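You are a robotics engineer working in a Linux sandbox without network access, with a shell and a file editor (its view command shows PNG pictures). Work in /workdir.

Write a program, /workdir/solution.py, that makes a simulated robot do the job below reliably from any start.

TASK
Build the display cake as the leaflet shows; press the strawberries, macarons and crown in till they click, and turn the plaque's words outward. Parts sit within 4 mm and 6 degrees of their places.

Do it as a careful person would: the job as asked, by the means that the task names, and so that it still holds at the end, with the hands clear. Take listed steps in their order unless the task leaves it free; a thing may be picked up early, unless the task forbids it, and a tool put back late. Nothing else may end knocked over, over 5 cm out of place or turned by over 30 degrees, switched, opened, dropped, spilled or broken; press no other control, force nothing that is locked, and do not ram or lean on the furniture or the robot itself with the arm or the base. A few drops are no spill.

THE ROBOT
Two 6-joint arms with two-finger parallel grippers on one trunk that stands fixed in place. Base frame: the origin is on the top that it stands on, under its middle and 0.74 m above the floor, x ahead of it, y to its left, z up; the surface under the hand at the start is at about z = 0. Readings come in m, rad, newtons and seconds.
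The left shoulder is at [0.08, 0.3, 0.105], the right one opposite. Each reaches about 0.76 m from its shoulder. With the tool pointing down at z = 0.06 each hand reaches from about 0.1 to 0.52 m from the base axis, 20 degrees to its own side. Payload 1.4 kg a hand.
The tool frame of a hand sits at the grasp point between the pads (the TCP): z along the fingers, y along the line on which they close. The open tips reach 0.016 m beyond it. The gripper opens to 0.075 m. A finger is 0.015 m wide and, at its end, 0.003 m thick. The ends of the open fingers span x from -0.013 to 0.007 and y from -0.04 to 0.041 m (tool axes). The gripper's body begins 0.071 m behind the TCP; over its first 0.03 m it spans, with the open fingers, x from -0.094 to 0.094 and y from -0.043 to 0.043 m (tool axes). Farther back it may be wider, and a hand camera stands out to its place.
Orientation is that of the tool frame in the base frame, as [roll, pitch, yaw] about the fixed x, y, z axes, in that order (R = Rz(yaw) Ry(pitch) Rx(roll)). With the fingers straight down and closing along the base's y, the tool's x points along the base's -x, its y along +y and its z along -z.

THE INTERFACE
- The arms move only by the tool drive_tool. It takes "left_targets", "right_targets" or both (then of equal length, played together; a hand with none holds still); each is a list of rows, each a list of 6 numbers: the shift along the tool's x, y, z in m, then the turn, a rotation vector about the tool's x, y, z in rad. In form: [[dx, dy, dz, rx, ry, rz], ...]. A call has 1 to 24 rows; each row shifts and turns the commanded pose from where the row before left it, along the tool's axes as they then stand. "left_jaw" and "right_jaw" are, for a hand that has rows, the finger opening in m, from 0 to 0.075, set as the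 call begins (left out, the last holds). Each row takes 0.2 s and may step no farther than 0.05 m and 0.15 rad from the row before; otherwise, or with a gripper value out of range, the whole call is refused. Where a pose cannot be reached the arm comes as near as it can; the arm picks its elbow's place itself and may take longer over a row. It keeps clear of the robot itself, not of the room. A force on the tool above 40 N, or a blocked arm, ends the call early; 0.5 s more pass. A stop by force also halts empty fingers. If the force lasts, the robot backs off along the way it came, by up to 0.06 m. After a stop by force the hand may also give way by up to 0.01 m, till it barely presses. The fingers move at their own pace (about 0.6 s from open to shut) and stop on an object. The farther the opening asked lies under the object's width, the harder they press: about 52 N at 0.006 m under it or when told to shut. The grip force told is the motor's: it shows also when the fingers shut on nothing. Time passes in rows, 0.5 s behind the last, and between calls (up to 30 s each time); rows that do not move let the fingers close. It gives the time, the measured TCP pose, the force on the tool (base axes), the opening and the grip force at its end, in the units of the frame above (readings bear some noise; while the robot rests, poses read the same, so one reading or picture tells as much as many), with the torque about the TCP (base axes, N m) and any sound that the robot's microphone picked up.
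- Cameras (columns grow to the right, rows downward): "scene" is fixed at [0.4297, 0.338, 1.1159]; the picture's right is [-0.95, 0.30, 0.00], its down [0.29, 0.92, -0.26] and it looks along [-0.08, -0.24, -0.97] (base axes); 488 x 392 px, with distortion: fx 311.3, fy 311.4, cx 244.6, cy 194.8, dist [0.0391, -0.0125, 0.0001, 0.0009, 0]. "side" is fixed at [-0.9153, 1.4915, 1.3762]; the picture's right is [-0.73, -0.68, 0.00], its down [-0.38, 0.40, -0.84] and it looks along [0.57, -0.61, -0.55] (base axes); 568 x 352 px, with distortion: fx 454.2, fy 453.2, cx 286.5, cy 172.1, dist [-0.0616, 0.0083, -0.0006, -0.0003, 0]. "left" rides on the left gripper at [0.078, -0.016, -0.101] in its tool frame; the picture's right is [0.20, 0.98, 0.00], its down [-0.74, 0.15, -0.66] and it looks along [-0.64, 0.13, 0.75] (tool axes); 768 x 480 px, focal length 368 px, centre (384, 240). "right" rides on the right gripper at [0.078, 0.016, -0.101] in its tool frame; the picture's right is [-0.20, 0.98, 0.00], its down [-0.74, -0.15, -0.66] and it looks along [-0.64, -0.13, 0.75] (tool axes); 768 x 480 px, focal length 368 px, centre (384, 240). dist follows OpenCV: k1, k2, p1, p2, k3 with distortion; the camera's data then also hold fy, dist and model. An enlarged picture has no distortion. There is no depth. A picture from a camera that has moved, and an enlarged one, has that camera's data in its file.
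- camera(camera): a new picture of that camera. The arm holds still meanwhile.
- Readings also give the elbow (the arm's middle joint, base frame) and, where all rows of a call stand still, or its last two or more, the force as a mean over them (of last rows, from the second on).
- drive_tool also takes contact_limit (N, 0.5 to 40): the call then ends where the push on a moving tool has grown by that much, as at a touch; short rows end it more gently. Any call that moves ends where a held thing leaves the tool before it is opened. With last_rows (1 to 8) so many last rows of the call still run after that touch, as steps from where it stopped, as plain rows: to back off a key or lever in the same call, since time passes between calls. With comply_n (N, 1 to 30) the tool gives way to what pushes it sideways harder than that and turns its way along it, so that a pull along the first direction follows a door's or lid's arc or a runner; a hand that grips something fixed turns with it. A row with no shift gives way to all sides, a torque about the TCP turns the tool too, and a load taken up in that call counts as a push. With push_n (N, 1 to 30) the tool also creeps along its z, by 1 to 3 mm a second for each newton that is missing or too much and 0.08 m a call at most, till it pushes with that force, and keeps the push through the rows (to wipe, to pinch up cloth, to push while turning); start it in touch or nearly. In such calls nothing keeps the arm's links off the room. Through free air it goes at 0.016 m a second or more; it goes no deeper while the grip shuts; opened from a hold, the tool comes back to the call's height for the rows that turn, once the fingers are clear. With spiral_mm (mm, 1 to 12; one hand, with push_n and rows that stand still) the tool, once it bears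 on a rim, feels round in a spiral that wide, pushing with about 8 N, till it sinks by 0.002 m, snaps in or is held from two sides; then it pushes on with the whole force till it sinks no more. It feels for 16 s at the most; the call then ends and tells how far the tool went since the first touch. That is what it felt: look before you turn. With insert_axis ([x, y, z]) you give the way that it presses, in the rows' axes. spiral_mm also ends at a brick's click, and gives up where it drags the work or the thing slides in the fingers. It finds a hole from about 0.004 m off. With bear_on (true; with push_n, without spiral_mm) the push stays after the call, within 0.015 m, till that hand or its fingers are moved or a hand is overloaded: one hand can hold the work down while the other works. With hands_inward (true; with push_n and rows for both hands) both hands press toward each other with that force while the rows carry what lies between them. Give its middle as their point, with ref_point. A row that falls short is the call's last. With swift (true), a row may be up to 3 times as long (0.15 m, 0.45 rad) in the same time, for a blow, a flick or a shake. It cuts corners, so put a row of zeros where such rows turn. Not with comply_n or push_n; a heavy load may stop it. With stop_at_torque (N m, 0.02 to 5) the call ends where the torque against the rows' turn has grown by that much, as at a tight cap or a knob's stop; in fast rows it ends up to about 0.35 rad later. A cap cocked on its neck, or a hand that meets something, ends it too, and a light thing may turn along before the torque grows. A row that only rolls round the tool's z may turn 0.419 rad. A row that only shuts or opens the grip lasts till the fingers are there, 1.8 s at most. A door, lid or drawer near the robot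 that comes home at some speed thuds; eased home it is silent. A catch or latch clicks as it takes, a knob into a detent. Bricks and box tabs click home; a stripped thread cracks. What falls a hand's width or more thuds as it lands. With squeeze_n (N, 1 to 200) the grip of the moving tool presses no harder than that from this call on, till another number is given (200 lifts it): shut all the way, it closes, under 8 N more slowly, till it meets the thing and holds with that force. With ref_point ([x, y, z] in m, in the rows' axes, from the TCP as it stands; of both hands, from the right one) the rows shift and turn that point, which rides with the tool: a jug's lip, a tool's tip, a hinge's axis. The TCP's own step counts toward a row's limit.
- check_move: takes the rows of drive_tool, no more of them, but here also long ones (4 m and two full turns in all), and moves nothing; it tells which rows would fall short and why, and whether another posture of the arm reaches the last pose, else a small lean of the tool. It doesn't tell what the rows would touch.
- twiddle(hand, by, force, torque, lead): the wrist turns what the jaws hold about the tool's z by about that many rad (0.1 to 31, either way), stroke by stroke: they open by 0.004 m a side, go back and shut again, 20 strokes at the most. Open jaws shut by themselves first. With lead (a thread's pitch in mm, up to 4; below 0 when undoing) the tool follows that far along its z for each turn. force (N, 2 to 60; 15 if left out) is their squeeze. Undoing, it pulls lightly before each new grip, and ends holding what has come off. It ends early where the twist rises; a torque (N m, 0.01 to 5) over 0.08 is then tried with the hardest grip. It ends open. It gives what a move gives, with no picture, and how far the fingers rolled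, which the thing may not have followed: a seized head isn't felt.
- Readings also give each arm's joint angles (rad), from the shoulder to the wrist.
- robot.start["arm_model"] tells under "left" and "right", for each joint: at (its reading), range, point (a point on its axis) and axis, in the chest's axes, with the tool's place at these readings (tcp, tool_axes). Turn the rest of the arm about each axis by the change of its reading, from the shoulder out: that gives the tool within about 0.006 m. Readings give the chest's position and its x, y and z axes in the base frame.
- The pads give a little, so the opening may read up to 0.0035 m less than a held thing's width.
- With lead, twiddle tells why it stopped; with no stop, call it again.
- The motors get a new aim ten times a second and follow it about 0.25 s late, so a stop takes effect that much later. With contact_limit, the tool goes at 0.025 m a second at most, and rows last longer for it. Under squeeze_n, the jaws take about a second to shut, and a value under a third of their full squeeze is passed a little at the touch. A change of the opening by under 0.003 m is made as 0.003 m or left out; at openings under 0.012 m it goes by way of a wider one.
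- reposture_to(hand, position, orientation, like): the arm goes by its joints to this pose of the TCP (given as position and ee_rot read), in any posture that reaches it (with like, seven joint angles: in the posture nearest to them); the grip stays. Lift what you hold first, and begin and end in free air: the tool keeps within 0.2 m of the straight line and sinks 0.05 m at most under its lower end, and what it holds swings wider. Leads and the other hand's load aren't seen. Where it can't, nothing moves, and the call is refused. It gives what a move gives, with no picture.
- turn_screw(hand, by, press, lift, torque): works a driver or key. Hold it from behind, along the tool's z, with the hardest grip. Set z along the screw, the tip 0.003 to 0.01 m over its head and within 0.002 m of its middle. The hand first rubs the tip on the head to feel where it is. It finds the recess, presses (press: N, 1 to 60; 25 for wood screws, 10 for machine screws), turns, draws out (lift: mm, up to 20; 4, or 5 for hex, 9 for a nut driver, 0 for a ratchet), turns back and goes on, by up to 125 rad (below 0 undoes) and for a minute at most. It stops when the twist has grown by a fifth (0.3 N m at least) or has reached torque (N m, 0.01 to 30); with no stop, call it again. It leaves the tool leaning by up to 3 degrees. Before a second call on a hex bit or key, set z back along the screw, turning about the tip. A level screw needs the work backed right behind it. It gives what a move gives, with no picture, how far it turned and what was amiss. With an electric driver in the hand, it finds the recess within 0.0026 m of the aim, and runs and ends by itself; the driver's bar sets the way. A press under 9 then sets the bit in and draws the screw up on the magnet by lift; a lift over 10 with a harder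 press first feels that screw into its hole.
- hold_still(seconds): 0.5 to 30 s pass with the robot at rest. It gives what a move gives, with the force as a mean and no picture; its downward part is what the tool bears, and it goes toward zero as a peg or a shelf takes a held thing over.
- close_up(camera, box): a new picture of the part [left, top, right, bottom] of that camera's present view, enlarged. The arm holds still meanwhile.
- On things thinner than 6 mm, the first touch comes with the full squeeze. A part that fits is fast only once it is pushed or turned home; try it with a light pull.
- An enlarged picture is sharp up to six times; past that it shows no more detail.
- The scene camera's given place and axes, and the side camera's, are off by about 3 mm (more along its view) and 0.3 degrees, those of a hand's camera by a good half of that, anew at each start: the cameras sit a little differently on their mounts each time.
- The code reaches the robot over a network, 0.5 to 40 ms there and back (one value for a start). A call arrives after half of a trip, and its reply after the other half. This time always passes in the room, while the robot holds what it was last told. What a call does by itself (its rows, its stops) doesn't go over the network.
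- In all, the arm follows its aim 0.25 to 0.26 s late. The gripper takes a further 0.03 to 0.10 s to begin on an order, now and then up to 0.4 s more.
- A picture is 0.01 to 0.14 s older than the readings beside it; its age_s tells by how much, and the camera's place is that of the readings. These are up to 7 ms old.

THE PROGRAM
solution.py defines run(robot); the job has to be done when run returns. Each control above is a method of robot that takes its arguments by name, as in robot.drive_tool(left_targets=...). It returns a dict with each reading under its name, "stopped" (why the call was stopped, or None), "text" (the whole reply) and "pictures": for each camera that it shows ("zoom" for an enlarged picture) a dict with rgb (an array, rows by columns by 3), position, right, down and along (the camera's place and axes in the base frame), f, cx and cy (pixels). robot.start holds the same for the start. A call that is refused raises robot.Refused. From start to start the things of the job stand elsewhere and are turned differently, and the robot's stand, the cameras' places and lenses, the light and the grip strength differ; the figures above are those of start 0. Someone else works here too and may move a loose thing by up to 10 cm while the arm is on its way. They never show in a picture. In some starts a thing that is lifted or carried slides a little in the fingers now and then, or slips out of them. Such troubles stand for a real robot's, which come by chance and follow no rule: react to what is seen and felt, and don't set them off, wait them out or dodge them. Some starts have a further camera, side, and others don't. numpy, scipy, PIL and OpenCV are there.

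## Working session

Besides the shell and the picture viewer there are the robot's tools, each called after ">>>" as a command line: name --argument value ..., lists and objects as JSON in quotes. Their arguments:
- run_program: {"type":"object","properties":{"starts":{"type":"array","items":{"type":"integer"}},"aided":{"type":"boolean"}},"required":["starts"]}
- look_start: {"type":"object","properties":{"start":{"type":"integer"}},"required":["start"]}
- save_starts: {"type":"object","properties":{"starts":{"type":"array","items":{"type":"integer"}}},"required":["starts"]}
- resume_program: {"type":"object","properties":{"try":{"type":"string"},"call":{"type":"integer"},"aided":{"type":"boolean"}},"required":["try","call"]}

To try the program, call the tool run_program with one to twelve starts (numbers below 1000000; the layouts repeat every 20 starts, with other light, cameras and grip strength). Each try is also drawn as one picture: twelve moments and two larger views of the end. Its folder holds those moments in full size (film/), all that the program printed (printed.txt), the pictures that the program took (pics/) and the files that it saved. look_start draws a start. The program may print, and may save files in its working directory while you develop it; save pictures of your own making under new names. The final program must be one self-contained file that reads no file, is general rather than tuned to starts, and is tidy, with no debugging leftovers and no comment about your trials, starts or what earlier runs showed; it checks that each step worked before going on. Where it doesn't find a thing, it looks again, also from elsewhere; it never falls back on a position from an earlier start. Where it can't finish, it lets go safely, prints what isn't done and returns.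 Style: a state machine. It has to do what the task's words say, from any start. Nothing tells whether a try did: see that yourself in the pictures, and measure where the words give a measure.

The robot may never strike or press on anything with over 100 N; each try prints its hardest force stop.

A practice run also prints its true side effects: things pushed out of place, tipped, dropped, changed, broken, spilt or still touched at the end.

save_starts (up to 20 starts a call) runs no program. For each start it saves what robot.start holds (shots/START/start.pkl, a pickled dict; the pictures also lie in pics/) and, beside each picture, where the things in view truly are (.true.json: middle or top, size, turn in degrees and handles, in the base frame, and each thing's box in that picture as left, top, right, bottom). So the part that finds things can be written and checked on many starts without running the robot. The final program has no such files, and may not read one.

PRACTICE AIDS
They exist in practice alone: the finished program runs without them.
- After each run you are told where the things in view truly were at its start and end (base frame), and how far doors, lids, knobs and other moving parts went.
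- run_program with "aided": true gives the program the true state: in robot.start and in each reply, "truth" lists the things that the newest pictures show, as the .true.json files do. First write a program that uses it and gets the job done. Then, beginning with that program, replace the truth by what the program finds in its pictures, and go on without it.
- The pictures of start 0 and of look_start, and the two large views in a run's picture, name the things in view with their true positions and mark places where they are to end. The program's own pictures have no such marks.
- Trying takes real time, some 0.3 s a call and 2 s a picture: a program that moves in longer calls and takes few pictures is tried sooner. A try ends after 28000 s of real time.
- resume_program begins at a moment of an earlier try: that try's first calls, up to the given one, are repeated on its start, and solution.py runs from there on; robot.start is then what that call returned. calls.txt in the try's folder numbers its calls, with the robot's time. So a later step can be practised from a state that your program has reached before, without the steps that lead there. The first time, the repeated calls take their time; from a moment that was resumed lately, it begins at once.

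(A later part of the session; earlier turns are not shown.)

>>> run_program --starts '[3010,3011,3012,3013,3014,3015,3016,3017,3018,3019]'

```text
start 3010: the program ran to its end; ended at 936 s after 1034 calls; force stops 0; side effects: none; picture: runs/034_start3010/film.png
truly, at the start (base frame, m): display cake middle [0.336, 0.051, 0.039], turned -91.0 degrees; cake pillar middle [0.356, -0.118, 0.018], turned -5.0 degrees; cake pillar middle [0.402, -0.323, 0.046], turned 144.0 degrees; cake pillar middle [0.373, -0.256, 0.046], turned -46.0 degrees; cake pillar middle [0.427, -0.393, 0.036], turned 90.0 degrees; upper tier middle [0.27, -0.173, 0.051], turned 85.0 degrees; model candle middle [0.352, -0.297, 0.039], turned -91.0 degrees; model candle middle [0.312, -0.343, 0.039], turned -91.0 degrees; model candle middle [0.257, -0.296, 0.039], turned -91.0 degrees; model candle middle [0.217, -0.342, 0.039], turned -91.0 degrees; greeting plaque middle [0.26, 0.392, 0.03], turned -91.0 degrees; model strawberry middle [0.321, 0.424, 0.023], turned -66.0 degrees; model macaron middle [0.416, 0.488, 0.015], turned 35.0 degrees; model strawberry middle [0.345, 0.337, 0.024], turned 60.0 degrees; model macaron middle [0.276, 0.217, 0.025], turned 112.0 degrees; model strawberry middle [0.352, 0.506, 0.013], turned -51.0 degrees
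truly, at the end (base frame, m): display cake middle [0.336, 0.052, 0.039], turned -91.0 degrees; cake pillar middle [0.388, 0.077, 0.104], turned -151.0 degrees; cake pillar middle [0.387, 0.026, 0.104], turned 113.0 degrees; cake pillar middle [0.336, 0.026, 0.104], turned -60.0 degrees; cake pillar middle [0.337, 0.077, 0.104], turned 149.0 degrees; upper tier middle [0.361, 0.051, 0.172], turned 89.0 degrees; model candle middle [0.388, 0.076, 0.213], turned -45.0 degrees; model candle middle [0.387, 0.026, 0.213], turned -43.0 degrees; model candle middle [0.337, 0.077, 0.213], turned -91.0 degrees; model candle middle [0.336, 0.026, 0.213], turned 16.0 degrees; greeting plaque middle [0.22, 0.053, 0.028], turned -91.0 degrees; model strawberry middle [0.417, 0.105, 0.091], turned 142.0 degrees; model macaron middle [0.361, -0.026, 0.084], turned -76.0 degrees; model strawberry middle [0.416, -0.004, 0.091], turned -155.0 degrees; model macaron middle [0.439, 0.05, 0.084], turned 152.0 degrees; model strawberry middle [0.307, -0.003, 0.091], turned 149.0 degrees
pick: the macaron isn't where it was
The cake is built.

start 3011: the program ran to its end; ended at 969 s after 1059 calls; force stops 0; side effects: none; picture: runs/034_start3011/film.png
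truly, at the start (base frame, m): display cake middle [0.339, 0.004, 0.039], turned -84.0 degrees; cake pillar middle [0.467, -0.419, 0.036], turned -167.0 degrees; cake pillar middle [0.432, -0.172, 0.046], turned 57.0 degrees; cake pillar middle [0.324, -0.374, 0.046], turned -128.0 degrees; cake pillar middle [0.449, -0.22, 0.046], turned 120.0 degrees; upper tier middle [0.328, -0.238, 0.051], turned -84.0 degrees; model candle middle [0.399, -0.334, 0.039], turned -84.0 degrees; model candle middle [0.364, -0.385, 0.039], turned -84.0 degrees; model candle middle [0.304, -0.345, 0.039], turned -84.0 degrees; model candle middle [0.27, -0.396, 0.039], turned -84.0 degrees; greeting plaque middle [0.225, 0.339, 0.03], turned -84.0 degrees; model strawberry middle [0.267, 0.447, 0.013], turned 46.0 degrees; model macaron middle [0.456, 0.154, 0.018], turned 91.0 degrees; model strawberry middle [0.198, 0.405, 0.023], turned 152.0 degrees; model macaron middle [0.353, 0.26, 0.025], turned -130.0 degrees; model strawberry middle [0.137, 0.27, 0.014], turned 124.0 degrees
truly, at the end (base frame, m): display cake middle [0.339, 0.004, 0.039], turned -84.0 degrees; cake pillar middle [0.342, -0.022, 0.104], turned -150.0 degrees; cake pillar middle [0.336, 0.029, 0.104], turned 35.0 degrees; cake pillar middle [0.387, 0.035, 0.104], turned -51.0 degrees; cake pillar middle [0.393, -0.016, 0.104], turned 99.0 degrees; upper tier middle [0.365, 0.007, 0.172], turned -83.0 degrees; model candle middle [0.394, -0.015, 0.213], turned -37.0 degrees; model candle middle [0.337, 0.029, 0.213], turned -39.0 degrees; model candle middle [0.387, 0.035, 0.213], turned -34.0 degrees; model candle middle [0.343, -0.021, 0.213], turned -38.0 degrees; greeting plaque middle [0.223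, -0.009, 0.028], turned -84.0 degrees; model strawberry middle [0.425, -0.041, 0.091], turned 123.0 degrees; model macaron middle [0.441, 0.015, 0.084], turned -42.0 degrees; model strawberry middle [0.316, -0.054, 0.091], turned 125.0 degrees; model macaron middle [0.288, -0.002, 0.084], turned -169.0 degrees; model strawberry middle [0.412, 0.067, 0.091], turned 175.0 degrees
The cake is built.

start 3012: the program ran to its end; ended at 1031 s after 1122 calls; force stops 0; side effects: none; picture: runs/034_start3012/film.png
truly, at the start (base frame, m): display cake middle [0.378, -0.038, 0.039], turned -95.0 degrees; cake pillar middle [0.555, -0.3, 0.009], turned -95.0 degrees; cake pillar middle [0.272, -0.44, 0.046], turned 87.0 degrees; cake pillar middle [0.443, -0.529, 0.009], turned -54.0 degrees; cake pillar middle [0.396, -0.314, 0.046], turned 82.0 degrees; upper tier middle [0.295, -0.264, 0.051], turned 129.0 degrees; model candle middle [0.37, -0.387, 0.039], turned -95.0 degrees; model candle middle [0.326, -0.43, 0.039], turned -95.0 degrees; greeting plaque middle [0.326, 0.307, 0.03], turned -95.0 degrees; model strawberry middle [0.328, 0.224, 0.024], turned 30.0 degrees; model macaron middle [0.465, 0.335, 0.025], turned -47.0 degrees; model strawberry middle [0.361, 0.294, 0.023], turned 144.0 degrees; model macaron middle [0.527, 0.242, 0.025], turned -119.0 degrees; model strawberry middle [0.382, 0.427, 0.013], turned 61.0 degrees; model macaron middle [0.376, 0.099, 0.018], turned -3.0 degrees; model strawberry middle [0.265, 0.242, 0.023], turned 148.0 degrees
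truly, at the end (base frame, m): display cake middle [0.378, -0.038, 0.039], turned -95.0 degrees; cake pillar middle [0.432, -0.017, 0.104], turned 140.0 degrees; cake pillar middle [0.376, -0.064, 0.104], turned 106.0 degrees; cake pillar middle [0.38, -0.013, 0.104], turned -86.0 degrees; cake pillar middle [0.427, -0.068, 0.104], turned 179.0 degrees; upper tier middle [0.404, -0.04, 0.172], turned 85.0 degrees; model candle middle [0.381, -0.012, 0.213], turned -49.0 degrees; model candle middle [0.428, -0.068, 0.213], turned -42.0 degrees; model candle middle [0.432, -0.017, 0.213], turned -60.0 degrees; model candle middle [0.377, -0.063, 0.213], turned -59.0 degrees; greeting plaque middle [0.262, -0.028, 0.028], turned -95.0 degrees; model strawberry middle [0.454, -0.099, 0.091], turned 128.0 degrees; model macaron middle [0.41, 0.036, 0.084], turned -108.0 degrees; model strawberry middle [0.354, 0.018, 0.091], turned -179.0 degrees; model macaron middle [0.398, -0.117, 0.084], turned -98.0 degrees; model strawberry middle [0.345, -0.09, 0.091], turned 128.0 degrees
The cake is built.

start 3013: the program ran to its end; ended at 815 s after 947 calls; force stops 0; side effects: none; picture: runs/034_start3013/film.png
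truly, at the start (base frame, m): display cake middle [0.319, -0.112, 0.039], turned -81.0 degrees; cake pillar middle [0.473, -0.496, 0.046], turned -165.0 degrees; cake pillar middle [0.427, -0.306, 0.046], turned -29.0 degrees; cake pillar middle [0.523, -0.343, 0.046], turned 147.0 degrees; cake pillar middle [0.467, -0.421, 0.046], turned 83.0 degrees; upper tier middle [0.35, -0.355, 0.051], turned -84.0 degrees; model candle middle [0.384, -0.502, 0.039], turned -84.0 degrees; model candle middle [0.289, -0.512, 0.039], turned -84.0 degrees; greeting plaque middle [0.253, 0.223, 0.03], turned -84.0 degrees; model strawberry middle [0.23, 0.338, 0.014], turned 150.0 degrees; model macaron middle [0.446, 0.298, 0.025], turned 31.0 degrees; model strawberry middle [0.28, 0.171, 0.023], turned 96.0 degrees; model macaron middle [0.36, 0.298, 0.025], turned 13.0 degrees; model strawberry middle [0.338, 0.191, 0.024], turned 157.0 degrees; model macaron middle [0.281, 0.05, 0.025], turned 17.0 degrees; model strawberry middle [0.362, 0.09, 0.034], turned -84.0 degrees
truly, at the end (base frame, m): display cake middle [0.319, -0.112, 0.039], turned -81.0 degrees; cake pillar middle [0.374, -0.13, 0.104], turned -133.0 degrees; cake pillar middle [0.324, -0.137, 0.104], turned -19.0 degrees; cake pillar middle [0.316, -0.087, 0.104], turned -155.0 degrees; cake pillar middle [0.366, -0.08, 0.104], turned 87.0 degrees; upper tier middle [0.345, -0.108, 0.172], turned -82.0 degrees; model candle middle [0.316, -0.086, 0.213], turned -46.0 degrees; model candle middle [0.373, -0.129, 0.213], turned -31.0 degrees; model candle middle [0.366, -0.08, 0.213], turned -39.0 degrees; model candle middle [0.323, -0.137, 0.213], turned -35.0 degrees; greeting plaque middle [0.205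, -0.13, 0.028], turned -82.0 degrees; model strawberry middle [0.407, -0.154, 0.091], turned -81.0 degrees; model macaron middle [0.333, -0.032, 0.084], turned -43.0 degrees; model strawberry middle [0.3, -0.171, 0.091], turned 113.0 degrees; model macaron middle [0.269, -0.12, 0.084], turned 23.0 degrees; model strawberry middle [0.391, -0.046, 0.091], turned -26.0 degrees
The cake is built.

start 3014: the program ran to its end; ended at 1168 s after 1200 calls; force stops 0; side effects: none; picture: runs/034_start3014/film.png
truly, at the start (base frame, m): display cake middle [0.293, -0.06, 0.039], turned -86.0 degrees; cake pillar middle [0.446, -0.358, 0.046], turned 179.0 degrees; cake pillar middle [0.436, -0.282, 0.046], turned 31.0 degrees; cake pillar middle [0.436, -0.466, 0.046], turned 102.0 degrees; cake pillar middle [0.397, -0.523, 0.009], turned 7.0 degrees; upper tier middle [0.301, -0.29, 0.051], turned 121.0 degrees; model candle middle [0.397, -0.404, 0.039], turned -84.0 degrees; model candle middle [0.362, -0.454, 0.039], turned -84.0 degrees; model candle middle [0.302, -0.413, 0.039], turned -84.0 degrees; model candle middle [0.267, -0.464, 0.039], turned -84.0 degrees; greeting plaque middle [0.229, 0.271, 0.03], turned -84.0 degrees; model strawberry middle [0.245, 0.425, 0.014], turned -40.0 degrees; model macaron middle [0.425, 0.362, 0.025], turned 55.0 degrees; model strawberry middle [0.221, 0.122, 0.023], turned -25.0 degrees; model macaron middle [0.444, 0.269, 0.023], turned -135.0 degrees; model strawberry middle [0.129, 0.194, 0.015], turned 60.0 degrees
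truly, at the end (base frame, m): display cake middle [0.293, -0.06, 0.039], turned -86.0 degrees; cake pillar middle [0.343, -0.031, 0.104], turned -177.0 degrees; cake pillar middle [0.347, -0.082, 0.104], turned 28.0 degrees; cake pillar middle [0.295, -0.086, 0.104], turned 139.0 degrees; cake pillar middle [0.292, -0.035, 0.104], turned 106.0 degrees; upper tier middle [0.32, -0.058, 0.172], turned -176.0 degrees; model candle middle [0.292, -0.035, 0.213], turned -39.0 degrees; model candle middle [0.347, -0.081, 0.213], turned -31.0 degrees; model candle middle [0.344, -0.031, 0.213], turned -38.0 degrees; model candle middle [0.296, -0.085, 0.213], turned -38.0 degrees; greeting plaque middle [0.177, -0.069, 0.028], turned -86.0 degrees; model strawberry middle [0.377, -0.108, 0.091], turned -50.0 degrees; model macaron middle [0.313, 0.019, 0.084], turned -51.0 degrees; model strawberry middle [0.269, -0.117, 0.091], turned 158.0 degrees; model macaron middle [0.396, -0.052, 0.084], turned 135.0 degrees; model strawberry middle [0.369, 0.0, 0.091], turned 57.0 degrees
The cake is built.

start 3015: the program ran to its end; ended at 1005 s after 1147 calls; force stops 0; side effects: none; picture: runs/034_start3015/film.png
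truly, at the start (base frame, m): display cake middle [0.32, 0.004, 0.039], turned -96.0 degrees; cake pillar middle [0.388, -0.342, 0.046], turned -157.0 degrees; cake pillar middle [0.275, -0.42, 0.036], turned 168.0 degrees; cake pillar middle [0.396, -0.278, 0.046], turned -121.0 degrees; cake pillar middle [0.478, -0.204, 0.036], turned 85.0 degrees; upper tier middle [0.223, -0.222, 0.051], turned 75.0 degrees; model candle middle [0.34, -0.336, 0.039], turned -93.0 degrees; greeting plaque middle [0.274, 0.356, 0.03], turned -93.0 degrees; model strawberry middle [0.287, 0.476, 0.013], turned 124.0 degrees; model macaron middle [0.428, 0.451, 0.013], turned 20.0 degrees; model strawberry middle [0.24, 0.218, 0.024], turned 178.0 degrees; model macaron middle [0.383, 0.358, 0.023], turned -137.0 degrees; model strawberry middle [0.316, 0.244, 0.023], turned -13.0 degrees; model macaron middle [0.445, 0.266, 0.027], turned -93.0 degrees; model strawberry middle [0.338, 0.457, 0.013], turned -176.0 degrees; model macaron middle [0.453, 0.177, 0.025], turned -75.0 degrees
truly, at the end (base frame, m): display cake middle [0.321, 0.003, 0.039], turned -97.0 degrees; cake pillar middle [0.325, 0.029, 0.104], turned -78.0 degrees; cake pillar middle [0.376, 0.022, 0.104], turned -81.0 degrees; cake pillar middle [0.319, -0.022, 0.104], turned -144.0 degrees; cake pillar middle [0.37, -0.029, 0.104], turned 88.0 degrees; upper tier middle [0.347, 0.001, 0.172], turned 174.0 degrees; model candle middle [0.325, 0.029, 0.213], turned -60.0 degrees; model candle middle [0.37, -0.027, 0.213], turned -41.0 degrees; model candle middle [0.375, 0.023, 0.213], turned -96.0 degrees; model candle middle [0.319, -0.022, 0.213], turned 20.0 degrees; greeting plaque middle [0.206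, 0.017, 0.028], turned -97.0 degrees; model strawberry middle [0.3, 0.061, 0.091], turned -171.0 degrees; model macaron middle [0.271, 0.009, 0.084], turned -172.0 degrees; model strawberry middle [0.395, -0.061, 0.091], turned -66.0 degrees; model macaron middle [0.424, -0.009, 0.084], turned 90.0 degrees; model strawberry middle [0.287, -0.048, 0.091], turned 149.0 degrees
The cake is built.

start 3016: the program ran to its end; ended at 1057 s after 1171 calls; force stops 0; side effects: none; picture: runs/034_start3016/film.png
truly, at the start (base frame, m): display cake middle [0.327, 0.028, 0.039], turned -84.0 degrees; cake pillar middle [0.513, -0.311, 0.046], turned -167.0 degrees; cake pillar middle [0.335, -0.318, 0.046], turned -147.0 degrees; cake pillar middle [0.456, -0.293, 0.046], turned -32.0 degrees; cake pillar middle [0.433, -0.367, 0.046], turned -65.0 degrees; upper tier middle [0.323, -0.193, 0.051], turned -116.0 degrees; model candle middle [0.397, -0.327, 0.039], turned -87.0 degrees; model candle middle [0.36, -0.376, 0.039], turned -87.0 degrees; greeting plaque middle [0.255, 0.354, 0.03], turned -87.0 degrees; model strawberry middle [0.165, 0.246, 0.013], turned -95.0 degrees; model macaron middle [0.418, 0.463, 0.013], turned 71.0 degrees; model strawberry middle [0.286, 0.491, 0.013], turned 70.0 degrees; model macaron middle [0.345, 0.195, 0.025], turned 110.0 degrees; model strawberry middle [0.295, 0.316, 0.024], turned 21.0 degrees; model macaron middle [0.418, 0.308, 0.023], turned -46.0 degrees; model strawberry middle [0.319, 0.416, 0.023], turned -90.0 degrees
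truly, at the end (base frame, m): display cake middle [0.327, 0.028, 0.039], turned -84.0 degrees; cake pillar middle [0.376, 0.059, 0.104], turned -86.0 degrees; cake pillar middle [0.325, 0.054, 0.104], turned -127.0 degrees; cake pillar middle [0.381, 0.008, 0.104], turned 37.0 degrees; cake pillar middle [0.33, 0.003, 0.104], turned 35.0 degrees; upper tier middle [0.354, 0.031, 0.172], turned -175.0 degrees; model candle middle [0.377, 0.059, 0.213], turned -89.0 degrees; model candle middle [0.382, 0.008, 0.213], turned -83.0 degrees; model candle middle [0.326, 0.055, 0.213], turned -97.0 degrees; model candle middle [0.331, 0.004, 0.213], turned -69.0 degrees; greeting plaque middle [0.212, 0.017, 0.028], turned -84.0 degrees; model strawberry middle [0.402, 0.091, 0.091], turned 178.0 degrees; model macaron middle [0.43, 0.039, 0.084], turned -70.0 degrees; model strawberry middle [0.304, -0.029, 0.091], turned 153.0 degrees; model macaron middle [0.276, 0.023, 0.084], turned 57.0 degrees; model strawberry middle [0.413, -0.018, 0.091], turned 103.0 degrees
hand_over: the right fingers missed the strawberry
recover: the right hand has met something
hand_over: the right fingers missed the strawberry
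pick: the crown isn't where it was
The cake is built.

start 3017: the program ran to its end; ended at 1084 s after 1158 calls; force stops 0; side effects: none; picture: runs/034_start3017/film.png
truly, at the start (base frame, m): display cake middle [0.298, -0.087, 0.039], turned -92.0 degrees; cake pillar middle [0.369, -0.362, 0.046], turned 61.0 degrees; cake pillar middle [0.294, -0.52, 0.036], turned -140.0 degrees; cake pillar middle [0.358, -0.556, 0.009], turned 2.0 degrees; cake pillar middle [0.371, -0.27, 0.046], turned -164.0 degrees; upper tier middle [0.208, -0.311, 0.051], turned 124.0 degrees; model candle middle [0.324, -0.437, 0.039], turned -95.0 degrees; greeting plaque middle [0.279, 0.257, 0.03], turned -95.0 degrees; model strawberry middle [0.317, 0.387, 0.013], turned 112.0 degrees; model macaron middle [0.415, 0.346, 0.015], turned 171.0 degrees; model strawberry middle [0.318, 0.19, 0.024], turned -154.0 degrees; model macaron middle [0.411, 0.222, 0.023], turned 49.0 degrees; model strawberry middle [0.251, 0.327, 0.024], turned 175.0 degrees; model macaron middle [0.447, 0.162, 0.027], turned -95.0 degrees; model strawberry middle [0.118, 0.127, 0.014], turned 25.0 degrees; model macaron middle [0.324, 0.099, 0.025], turned 163.0 degrees
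truly, at the end (base frame, m): display cake middle [0.298, -0.087, 0.039], turned -92.0 degrees; cake pillar middle [0.299, -0.062, 0.104], turned -111.0 degrees; cake pillar middle [0.297, -0.114, 0.104], turned -9.0 degrees; cake pillar middle [0.348, -0.115, 0.104], turned -99.0 degrees; upper tier middle [0.323, -0.088, 0.172], turned 89.0 degrees; model candle middle [0.298, -0.062, 0.213], turned -62.0 degrees; model candle middle [0.348, -0.114, 0.213], turned -40.0 degrees; model candle middle [0.349, -0.063, 0.213], turned -57.0 degrees; model candle middle [0.297, -0.113, 0.213], turned -43.0 degrees; greeting plaque middle [0.182, -0.083, 0.028], turned -92.0 degrees; model strawberry middle [0.377, -0.144, 0.091], turned 109.0 degrees; model macaron middle [0.321, -0.165, 0.084], turned -161.0 degrees; model strawberry middle [0.268, -0.141, 0.091], turned 104.0 degrees; model macaron middle [0.401, -0.091, 0.084], turned 115.0 degrees; model strawberry middle [0.38, -0.035, 0.091], turned 99.0 degrees; model macaron middle [0.247, -0.086, 0.084], turned -148.0 degrees
hand_over: the right arm was stopped: stopped in row 1 (right hand): the held thing left the tool; the commanded pose is now the measured one
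The cake is built.

start 3018: the program ran to its end; ended at 974 s after 1070 calls; force stops 0; side effects: none; picture: runs/034_start3018/film.png
truly, at the start (base frame, m): display cake middle [0.365, -0.012, 0.039], turned -84.0 degrees; cake pillar middle [0.593, -0.319, 0.01], turned -70.0 degrees; cake pillar middle [0.492, -0.304, 0.046], turned 14.0 degrees; cake pillar middle [0.5, -0.477, 0.009], turned -164.0 degrees; cake pillar middle [0.461, -0.348, 0.046], turned 16.0 degrees; upper tier middle [0.351, -0.26, 0.051], turned -84.0 degrees; model candle middle [0.421, -0.356, 0.039], turned -84.0 degrees; model candle middle [0.386, -0.407, 0.039], turned -84.0 degrees; model candle middle [0.327, -0.366, 0.039], turned -84.0 degrees; model candle middle [0.292, -0.417, 0.039], turned -84.0 degrees; greeting plaque middle [0.25, 0.318, 0.03], turned -84.0 degrees; model strawberry middle [0.286, 0.272, 0.024], turned 107.0 degrees; model macaron middle [0.359, 0.396, 0.025], turned -165.0 degrees; model strawberry middle [0.174, 0.214, 0.013], turned -7.0 degrees; model macaron middle [0.426, 0.318, 0.027], turned -84.0 degrees; model strawberry middle [0.353, 0.247, 0.034], turned -84.0 degrees
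truly, at the end (base frame, m): display cake middle [0.364, -0.012, 0.039], turned -84.0 degrees; cake pillar middle [0.418, -0.031, 0.104], turned -111.0 degrees; cake pillar middle [0.413, 0.02, 0.104], turned 107.0 degrees; cake pillar middle [0.362, 0.014, 0.104], turned -35.0 degrees; cake pillar middle [0.367, -0.037, 0.104], turned 62.0 degrees; upper tier middle [0.39, -0.008, 0.172], turned -83.0 degrees; model candle middle [0.412, 0.02, 0.213], turned -88.0 degrees; model candle middle [0.418, -0.03, 0.213], turned -57.0 degrees; model candle middle [0.362, 0.015, 0.213], turned -70.0 degrees; model candle middle [0.368, -0.036, 0.213], turned -42.0 degrees; greeting plaque middle [0.249, -0.024, 0.028], turned -84.0 degrees; model strawberry middle [0.342, -0.069, 0.091], turned 167.0 degrees; model macaron middle [0.314, -0.018, 0.084], turned -141.0 degrees; model strawberry middle [0.438, 0.051, 0.091], turned 143.0 degrees; model macaron middle [0.467, -0.001, 0.084], turned -174.0 degrees; model strawberry middle [0.33, 0.039, 0.091], turned -83.0 degrees
hand_over: the right hand has met something
The cake is built.

start 3019: the program ran to its end; ended at 1047 s after 1161 calls; force stops 0; side effects: none; picture: runs/034_start3019/film.png
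truly, at the start (base frame, m): display cake middle [0.25, -0.039, 0.039], turned -90.0 degrees; cake pillar middle [0.407, -0.349, 0.019], turned -152.0 degrees; cake pillar middle [0.37, -0.5, 0.036], turned -176.0 degrees; cake pillar middle [0.395, -0.224, 0.046], turned 112.0 degrees; cake pillar middle [0.252, -0.176, 0.013], turned -39.0 degrees; upper tier middle [0.308, -0.304, 0.051], turned -92.0 degrees; model candle middle [0.364, -0.41, 0.039], turned -92.0 degrees; model candle middle [0.322, -0.455, 0.039], turned -92.0 degrees; model candle middle [0.269, -0.406, 0.039], turned -92.0 degrees; model candle middle [0.227, -0.452, 0.039], turned -92.0 degrees; greeting plaque middle [0.289, 0.282, 0.03], turned -92.0 degrees; model strawberry middle [0.173, 0.261, 0.013], turned 156.0 degrees; model macaron middle [0.465, 0.321, 0.027], turned -92.0 degrees; model strawberry middle [0.349, 0.25, 0.023], turned 39.0 degrees; model macaron middle [0.494, 0.251, 0.025], turned -22.0 degrees; model strawberry middle [0.303, 0.402, 0.015], turned 80.0 degrees
truly, at the end (base frame, m): display cake middle [0.253, -0.038, 0.039], turned -90.0 degrees; cake pillar middle [0.253, -0.063, 0.104], turned 66.0 degrees; cake pillar middle [0.305, -0.013, 0.104], turned -137.0 degrees; cake pillar middle [0.304, -0.064, 0.104], turned -180.0 degrees; cake pillar middle [0.254, -0.012, 0.104], turned 166.0 degrees; upper tier middle [0.28, -0.037, 0.172], turned -91.0 degrees; model candle middle [0.254, -0.011, 0.213], turned -56.0 degrees; model candle middle [0.305, -0.063, 0.213], turned -46.0 degrees; model candle middle [0.305, -0.012, 0.213], turned -32.0 degrees; model candle middle [0.254, -0.062, 0.213], turned -39.0 degrees; greeting plaque middle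 [0.137, -0.037, 0.028], turned -90.0 degrees; model strawberry middle [0.225, 0.017, 0.091], turned -179.0 degrees; model macaron middle [0.356, -0.039, 0.084], turned 176.0 degrees; model strawberry middle [0.333, -0.093, 0.091], turned 122.0 degrees; model macaron middle [0.28, 0.039, 0.084], turned 6.0 degrees; model strawberry middle [0.224, -0.092, 0.091], turned -128.0 degrees
pick: the left fingers missed the macaron
hand_over: the right arm was stopped: stopped in row 4 (right hand): the held thing left the tool; the commanded pose is now the measured one
The cake is built.
```

```bash
cd /workdir && cmp solution.py solution_v13.py && echo same && cat dev/ends.py && python3 dev/ends.py 34 && ls -la view/a.png
```

```text
same
import sys,glob,json,re,cv2,numpy as np
rows=[]
for d in sorted(glob.glob('runs/%03d_start*'%int(sys.argv[1]))):
    fs=sorted(glob.glob(d+'/pics/*_zoom.json'),key=lambda f:int(re.findall(r'(\d+)_zoom',f)[0]))
    def z(f):
        j=json.load(open(f));j=j.get('camera',j) if isinstance(j.get('camera'),dict) else j
        return j['position'][2]
    top=[f for f in fs if z(f)>0.9][-1];hand=[f for f in fs if z(f)<0.7][-1]
    ims=[]
    for f in(top,hand):
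        im=cv2.imread(f[:-4]+'png');h,w=im.shape[:2];s=min(h,w);im=im[(h-s)//2:(h+s)//2,(w-s)//2:(w+s)//2]
        ims.append(cv2.resize(im,(300,300),interpolation=cv2.INTER_AREA))
    im=np.vstack(ims);cv2.putText(im,d.split('start')[1],(5,22),0,0.7,(255,0,0),2);rows.append(im)
n=(len(rows)+1)//2
while len(rows)<2*n: rows.append(rows[0]*0)
cv2.imwrite('view/a.png',np.vstack([np.hstack(rows[:n]),np.hstack(rows[n:])]))
-rw-r--r-- 1 agent agent 2780620 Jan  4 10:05 view/a.png
```

View /workdir/view/a.png

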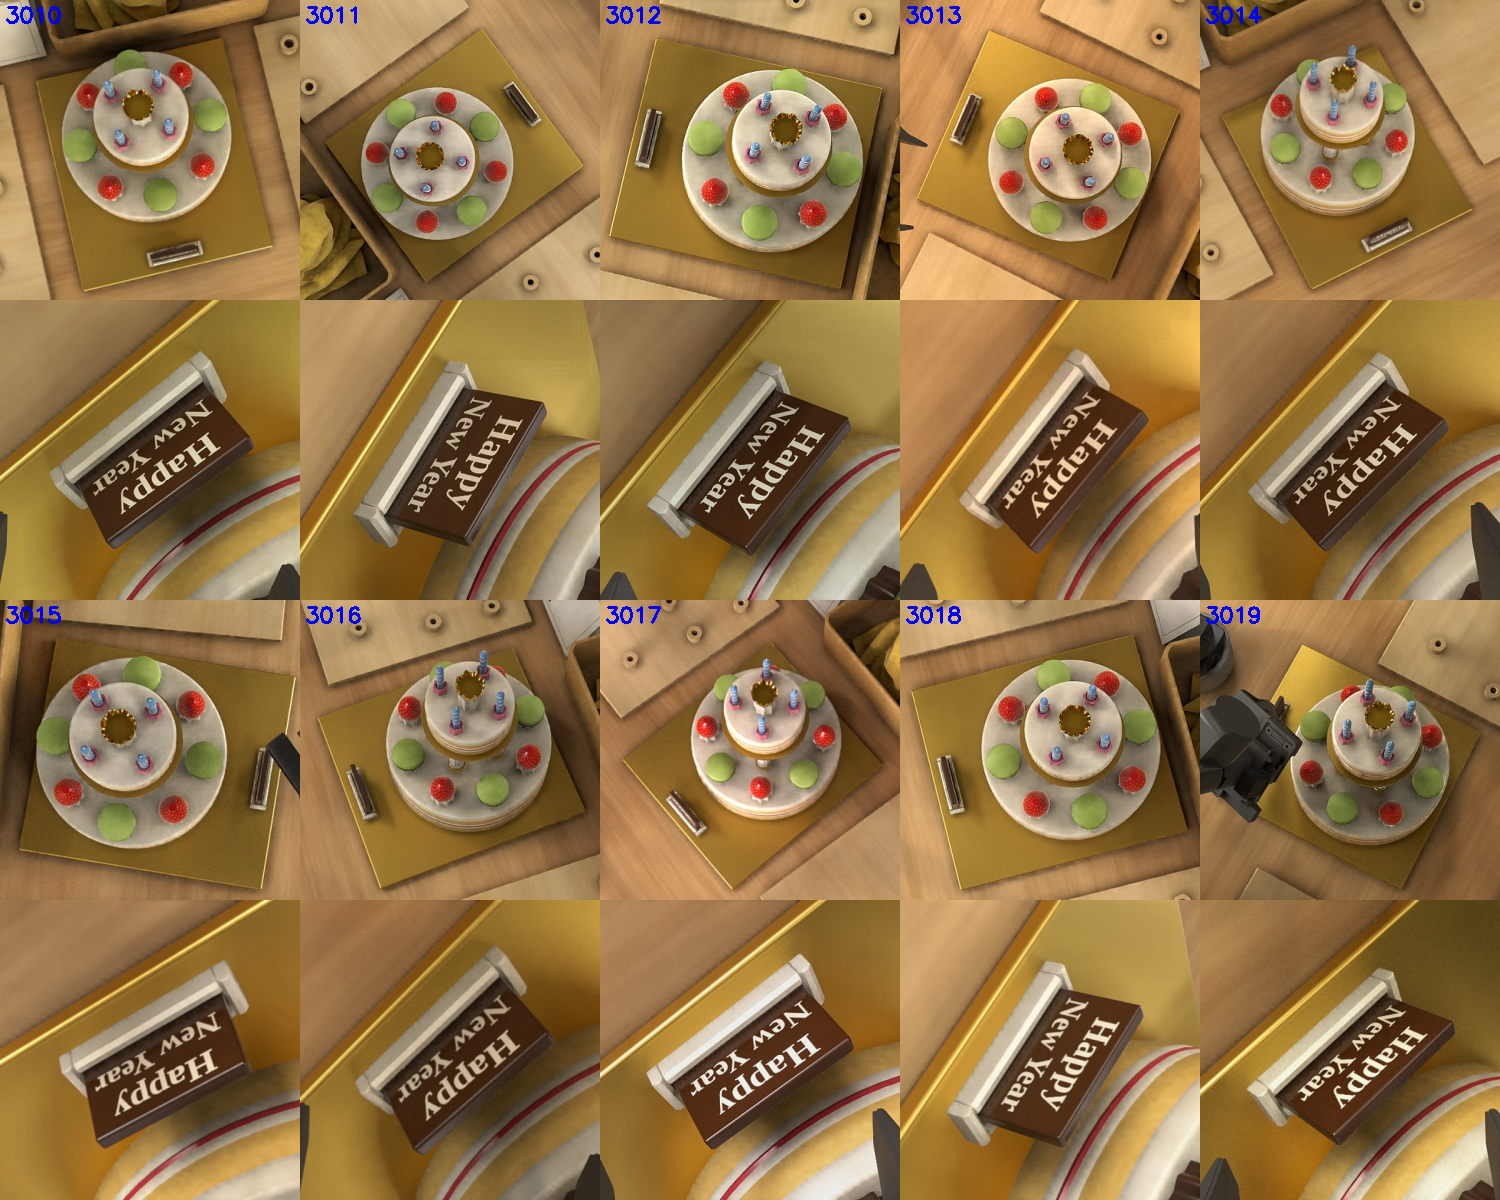

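```bash
cd /workdir && for d in runs/034_start*; do echo "== $d"; cat $d/printed.txt; done; ls runs/034_start3017
```

```text
== runs/034_start3010
pick: the macaron isn't where it was
The cake is built.
== runs/034_start3011
The cake is built.
== runs/034_start3012
The cake is built.
== runs/034_start3013
The cake is built.
== runs/034_start3014
The cake is built.
== runs/034_start3015
The cake is built.
== runs/034_start3016
hand_over: the right fingers missed the strawberry
recover: the right hand has met something
hand_over: the right fingers missed the strawberry
pick: the crown isn't where it was
The cake is built.
== runs/034_start3017
hand_over: the right arm was stopped: stopped in row 1 (right hand): the held thing left the tool; the commanded pose is now the measured one
The cake is built.
== runs/034_start3018
hand_over: the right hand has met something
The cake is built.
== runs/034_start3019
pick: the left fingers missed the macaron
hand_over: the right arm was stopped: stopped in row 4 (right hand): the held thing left the tool; the commanded pose is now the measured one
The cake is built.
calls.txt
film
film.png
pics
printed.txt
solution.py
```

```bash
cd /workdir && for s in 3017 3019; do echo "== $s"; grep -n -i -B6 -A10 "left the tool" runs/034_start$s/calls.txt | cut -c1-260; done; echo; grep -c -i thud runs/034_start*/calls.txt; head -5 runs/034_start3017/calls.txt | cut -c1-260; for d in runs/034_start*; do cmp $d/solution.py solution.py; done; grep -n -E "open\(|imwrite|pickle|truth|np\.load|np\.save" solution.py
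```

```text
== 3017
== 3019

runs/034_start3010/calls.txt:0
runs/034_start3011/calls.txt:0
runs/034_start3012/calls.txt:0
runs/034_start3013/calls.txt:0
runs/034_start3014/calls.txt:0
runs/034_start3015/calls.txt:0
runs/034_start3016/calls.txt:0
runs/034_start3017/calls.txt:0
runs/034_start3018/calls.txt:0
runs/034_start3019/calls.txt:0
1 3.3 s check_move
2 6.5 s drive_tool
3 6.6 s check_move
4 12.0 s drive_tool
5 12.0 s check_move
```

```bash
cd /workdir && grep -n "def hand_over" -A95 solution.py | head -220; ls runs/034_start3017/pics | wc -l; ls runs/034_start3017/pics | head; tail -3 runs/034_start3017/calls.txt
```

```text
2675:    def hand_over(self):
2676-        """Pass the part to the other hand, which finds it with its own camera."""
2677-        plan, body, giver = self.plan, self.body, self.arm
2678-        taker, part, back = plan.arm, giver.part, frame(p=-STANDOFF * UP)
2679-        self.handovers += 1
2680-        self.eyes.make_way(giver)
2681-        self.go(giver, plan.stand)
2682-        self.go(taker, taker.joints(plan.tool @ back), plan.width + JAW_SLACK + 0.012)
2683-        sighting = self.eyes.part_in_hand(taker, giver)
2684-        if not sighting and sighting.share < 0.6:
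2685-            raise Trouble(f"the {taker.hand} camera doesn't find the {part.kind.name} in the other hand")
2686-        part.pose = taker.tool @ sighting.pose
2687-        if plan.hold[:3, 2] @ sighting.pose[:3, 2] < 0 and part.kind.reversible:
2688-            part.pose = flipped(part.kind, part.pose)
2689-        tool = nearest_tool(part.kind, part.pose, plan.hold, plan.tool)
2690-        taker.retreat = tool @ back
2691-        body.line(taker, tool @ frame(p=-0.035 * UP), jaw=plan.width + JAW_SLACK)
2692-        body.line(taker, tool)
2693-        body.settle(taker, tool)
2694-        self.take(taker, part, plan)
2695-        taker.retreat, giver.retreat, giver.touching = None, giver.tool_at(giver.aim) @ back, True
2696-        self.release(giver)
2697-        return State.INSPECT
2698-
2699-    def place(self):
2700-        """Carry the part to its seat, line it up by eye, feel that it goes in, and press it home if it should click."""
2701-        arm, seat, body, tool = self.arm, self.seat, self.body, self.plan.tool
2702-        part, kind, clicks = arm.part, seat.kind, body.clicks
2703-        part.failures += 1
2704-        arm.hold = self.plan.hold
2705-        self.hover(arm, tool)
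2706-        tool, rim = self.line_up(arm, seat, tool), 0.0
2707-        for probe in SLOT_PROBES if kind is PLAQUE else PROBES:
2708-            body.line(arm, shifted(tool, UP * (kind.entry + 0.014)))
2709-            arm.touching = False
2710-            tool, seat.tried = self.line_up(arm, seat, tool), True
2711-            depth = self.lower(arm, shifted(tool, self.world.cake[:3, :3] @ probe), kind)
2712-            if depth - rim > (0.0058 if kind is PLAQUE else 0.0045) or (kind.clicks and body.clicks > clicks):
2713-                break
2714-            rim = np.clip(depth + 0.001, -0.004, 0)  # a part that stops early hangs lower in the fingers than it looks
2715-        else:
2716-            raise Trouble(f"the {kind.name} doesn't go into its seat")
2717-        if kind.clicks and body.clicks == clicks:
2718-            body.bear_down(arm, arm.hold[:3, 3], PRESS_FORCES)
2719-        self.world.fill(seat, part)
2720-        seat.clicked, self.presses, self.searches = body.clicks > clicks, 0, 0
2721-        body.line(arm, arm.tool)
2722-        self.release(arm)
2723-        return State.CHOOSE if kind.clicks and seat.clicked else State.CHECK
2724-
2725-    def check(self):
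2726-        """See that a part stands upright in its seat."""
2727-        seat = self.seat
2728-        seat.looks = max(seat.looks - 1, 0)
2729-        if not self.eyes.part_in_seat(self.arm, seat):
2730-            self.world.unseat(seat.part)
2731-            raise Trouble(f"the {seat.kind.name} isn't in its seat")
2732-        seat.looks = 0
2733-        return State.CHOOSE
2734-
2735-    def press(self):
2736-        """Press a part that hasn't clicked yet with the shut fingertips."""
2737-        seat, body, clicks = self.seat, self.body, self.body.clicks
2738-        self.presses += 1
2739-        plan = self.plan = best_of(self.planner.press(arm, seat) for arm in self.arms)
2740-        if not plan or self.presses > 3:
2741-            self.give_up([seat])
2742-            return State.CHOOSE
2743-        arm = self.arm = plan.arm
2744-        self.hover(arm, plan.tool, 0.03, UP * 0.025)
2745-        tool = shifted(plan.tool, (self.eyes.seat_from_hand(arm, seat) - seat.part.pose)[:3, 3])
2746-        arm.retreat = shifted(tool, UP * 0.025)
2747-        body.grip(arm, 0.0)
2748-        body.settle(arm, shifted(tool, UP * 0.012), 0.0007, 4)
2749-        body.touch(arm)
2750-        body.line(arm, tool, 0.005)
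2751-        body.bear_down(arm, plan.point, PRESS_FORCES)
2752-        seat.clicked = body.clicks > clicks
2753-        body.withdraw(arm)
2754-        body.grip(arm, FULL_OPENING)
2755-        return State.CHOOSE if seat.clicked else State.CHECK
2756-
2757-    def set_down(self):
2758-        arm, body = self.arm, self.body
2759-        plan = self.plan = self.planner.set_down(arm, self.prospects)
2760-        if not plan:
2761-            raise Trouble(f"no place to set the {arm.part.kind.name} down")
2762-        self.hover(arm, plan.tool)
2763-        arm.retreat = shifted(plan.tool, UP * HOVER)
2764-        body.settle(arm, shifted(plan.tool, UP * 0.006), tries=3)
2765-        body.touch(arm)
2766-        body.line(arm, shifted(plan.tool, -UP * 0.002))
2767-        arm.part.pose = plan.pose
2768-        self.release(arm)
2769-        return State.CHOOSE
2770-
388
000_left.json
000_left.png
000_right.json
000_right.png
000_scene.json
000_scene.png
000_side.json
000_side.png
009_scene.json
009_scene.png
1156 1081.3 s close_up
1157 1081.9 s check_move
1158 1084.4 s drive_tool
```

View /workdir/runs/034_start3017/film.png

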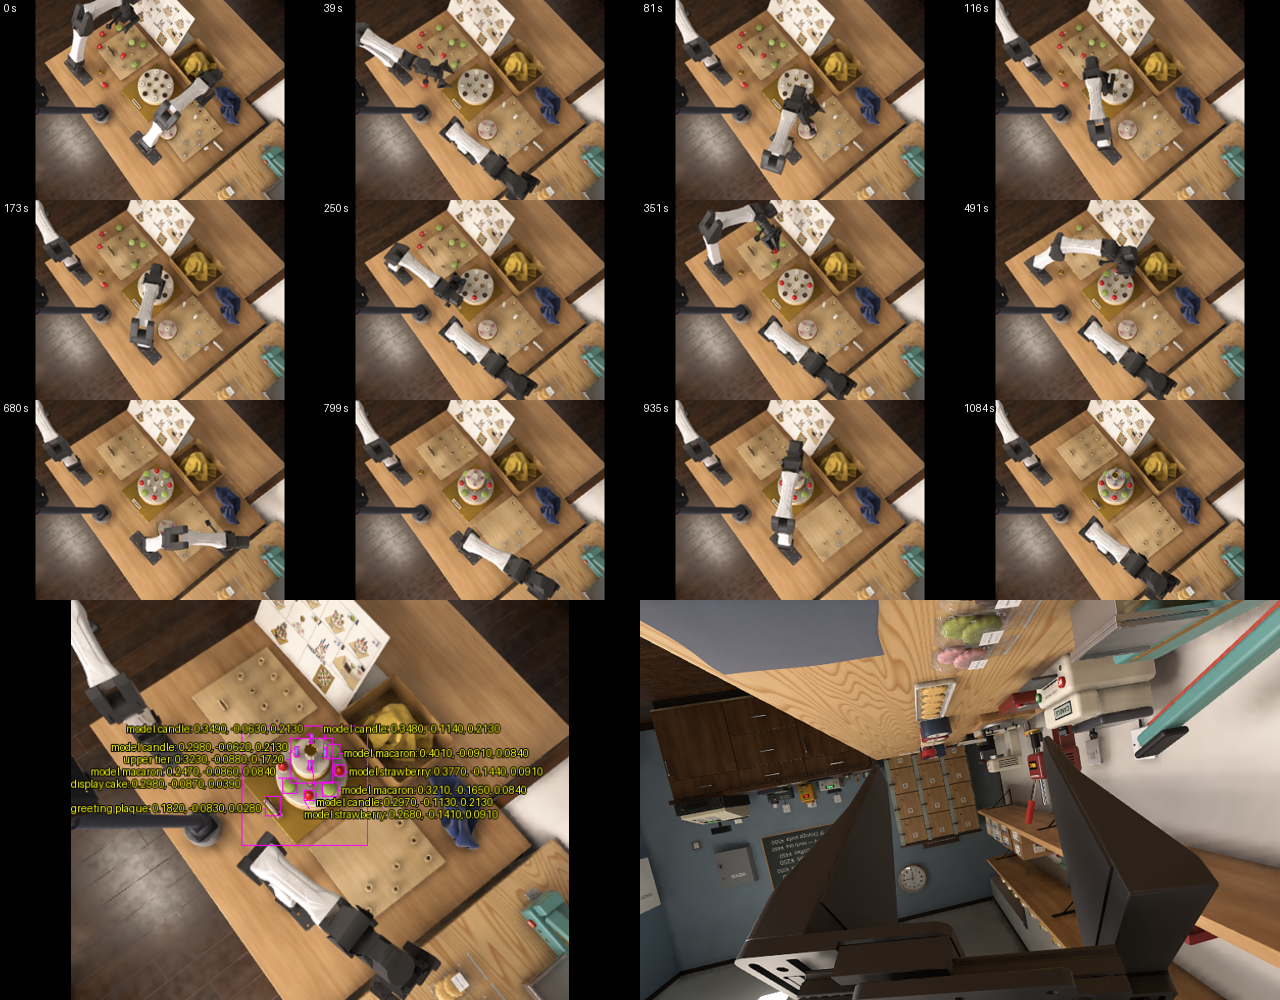

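View /workdir/runs/034_start3019/film.png

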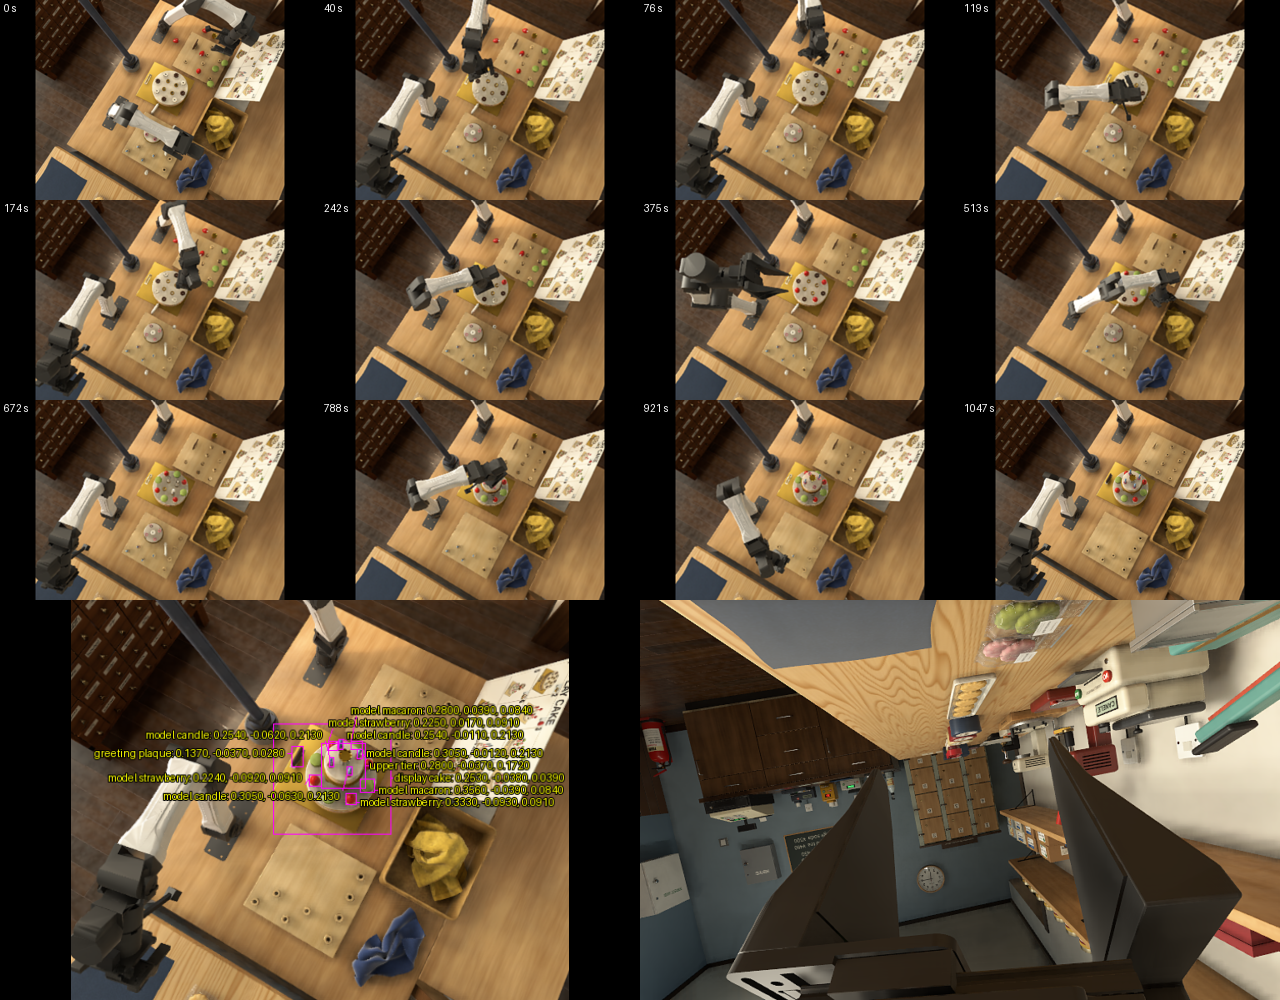

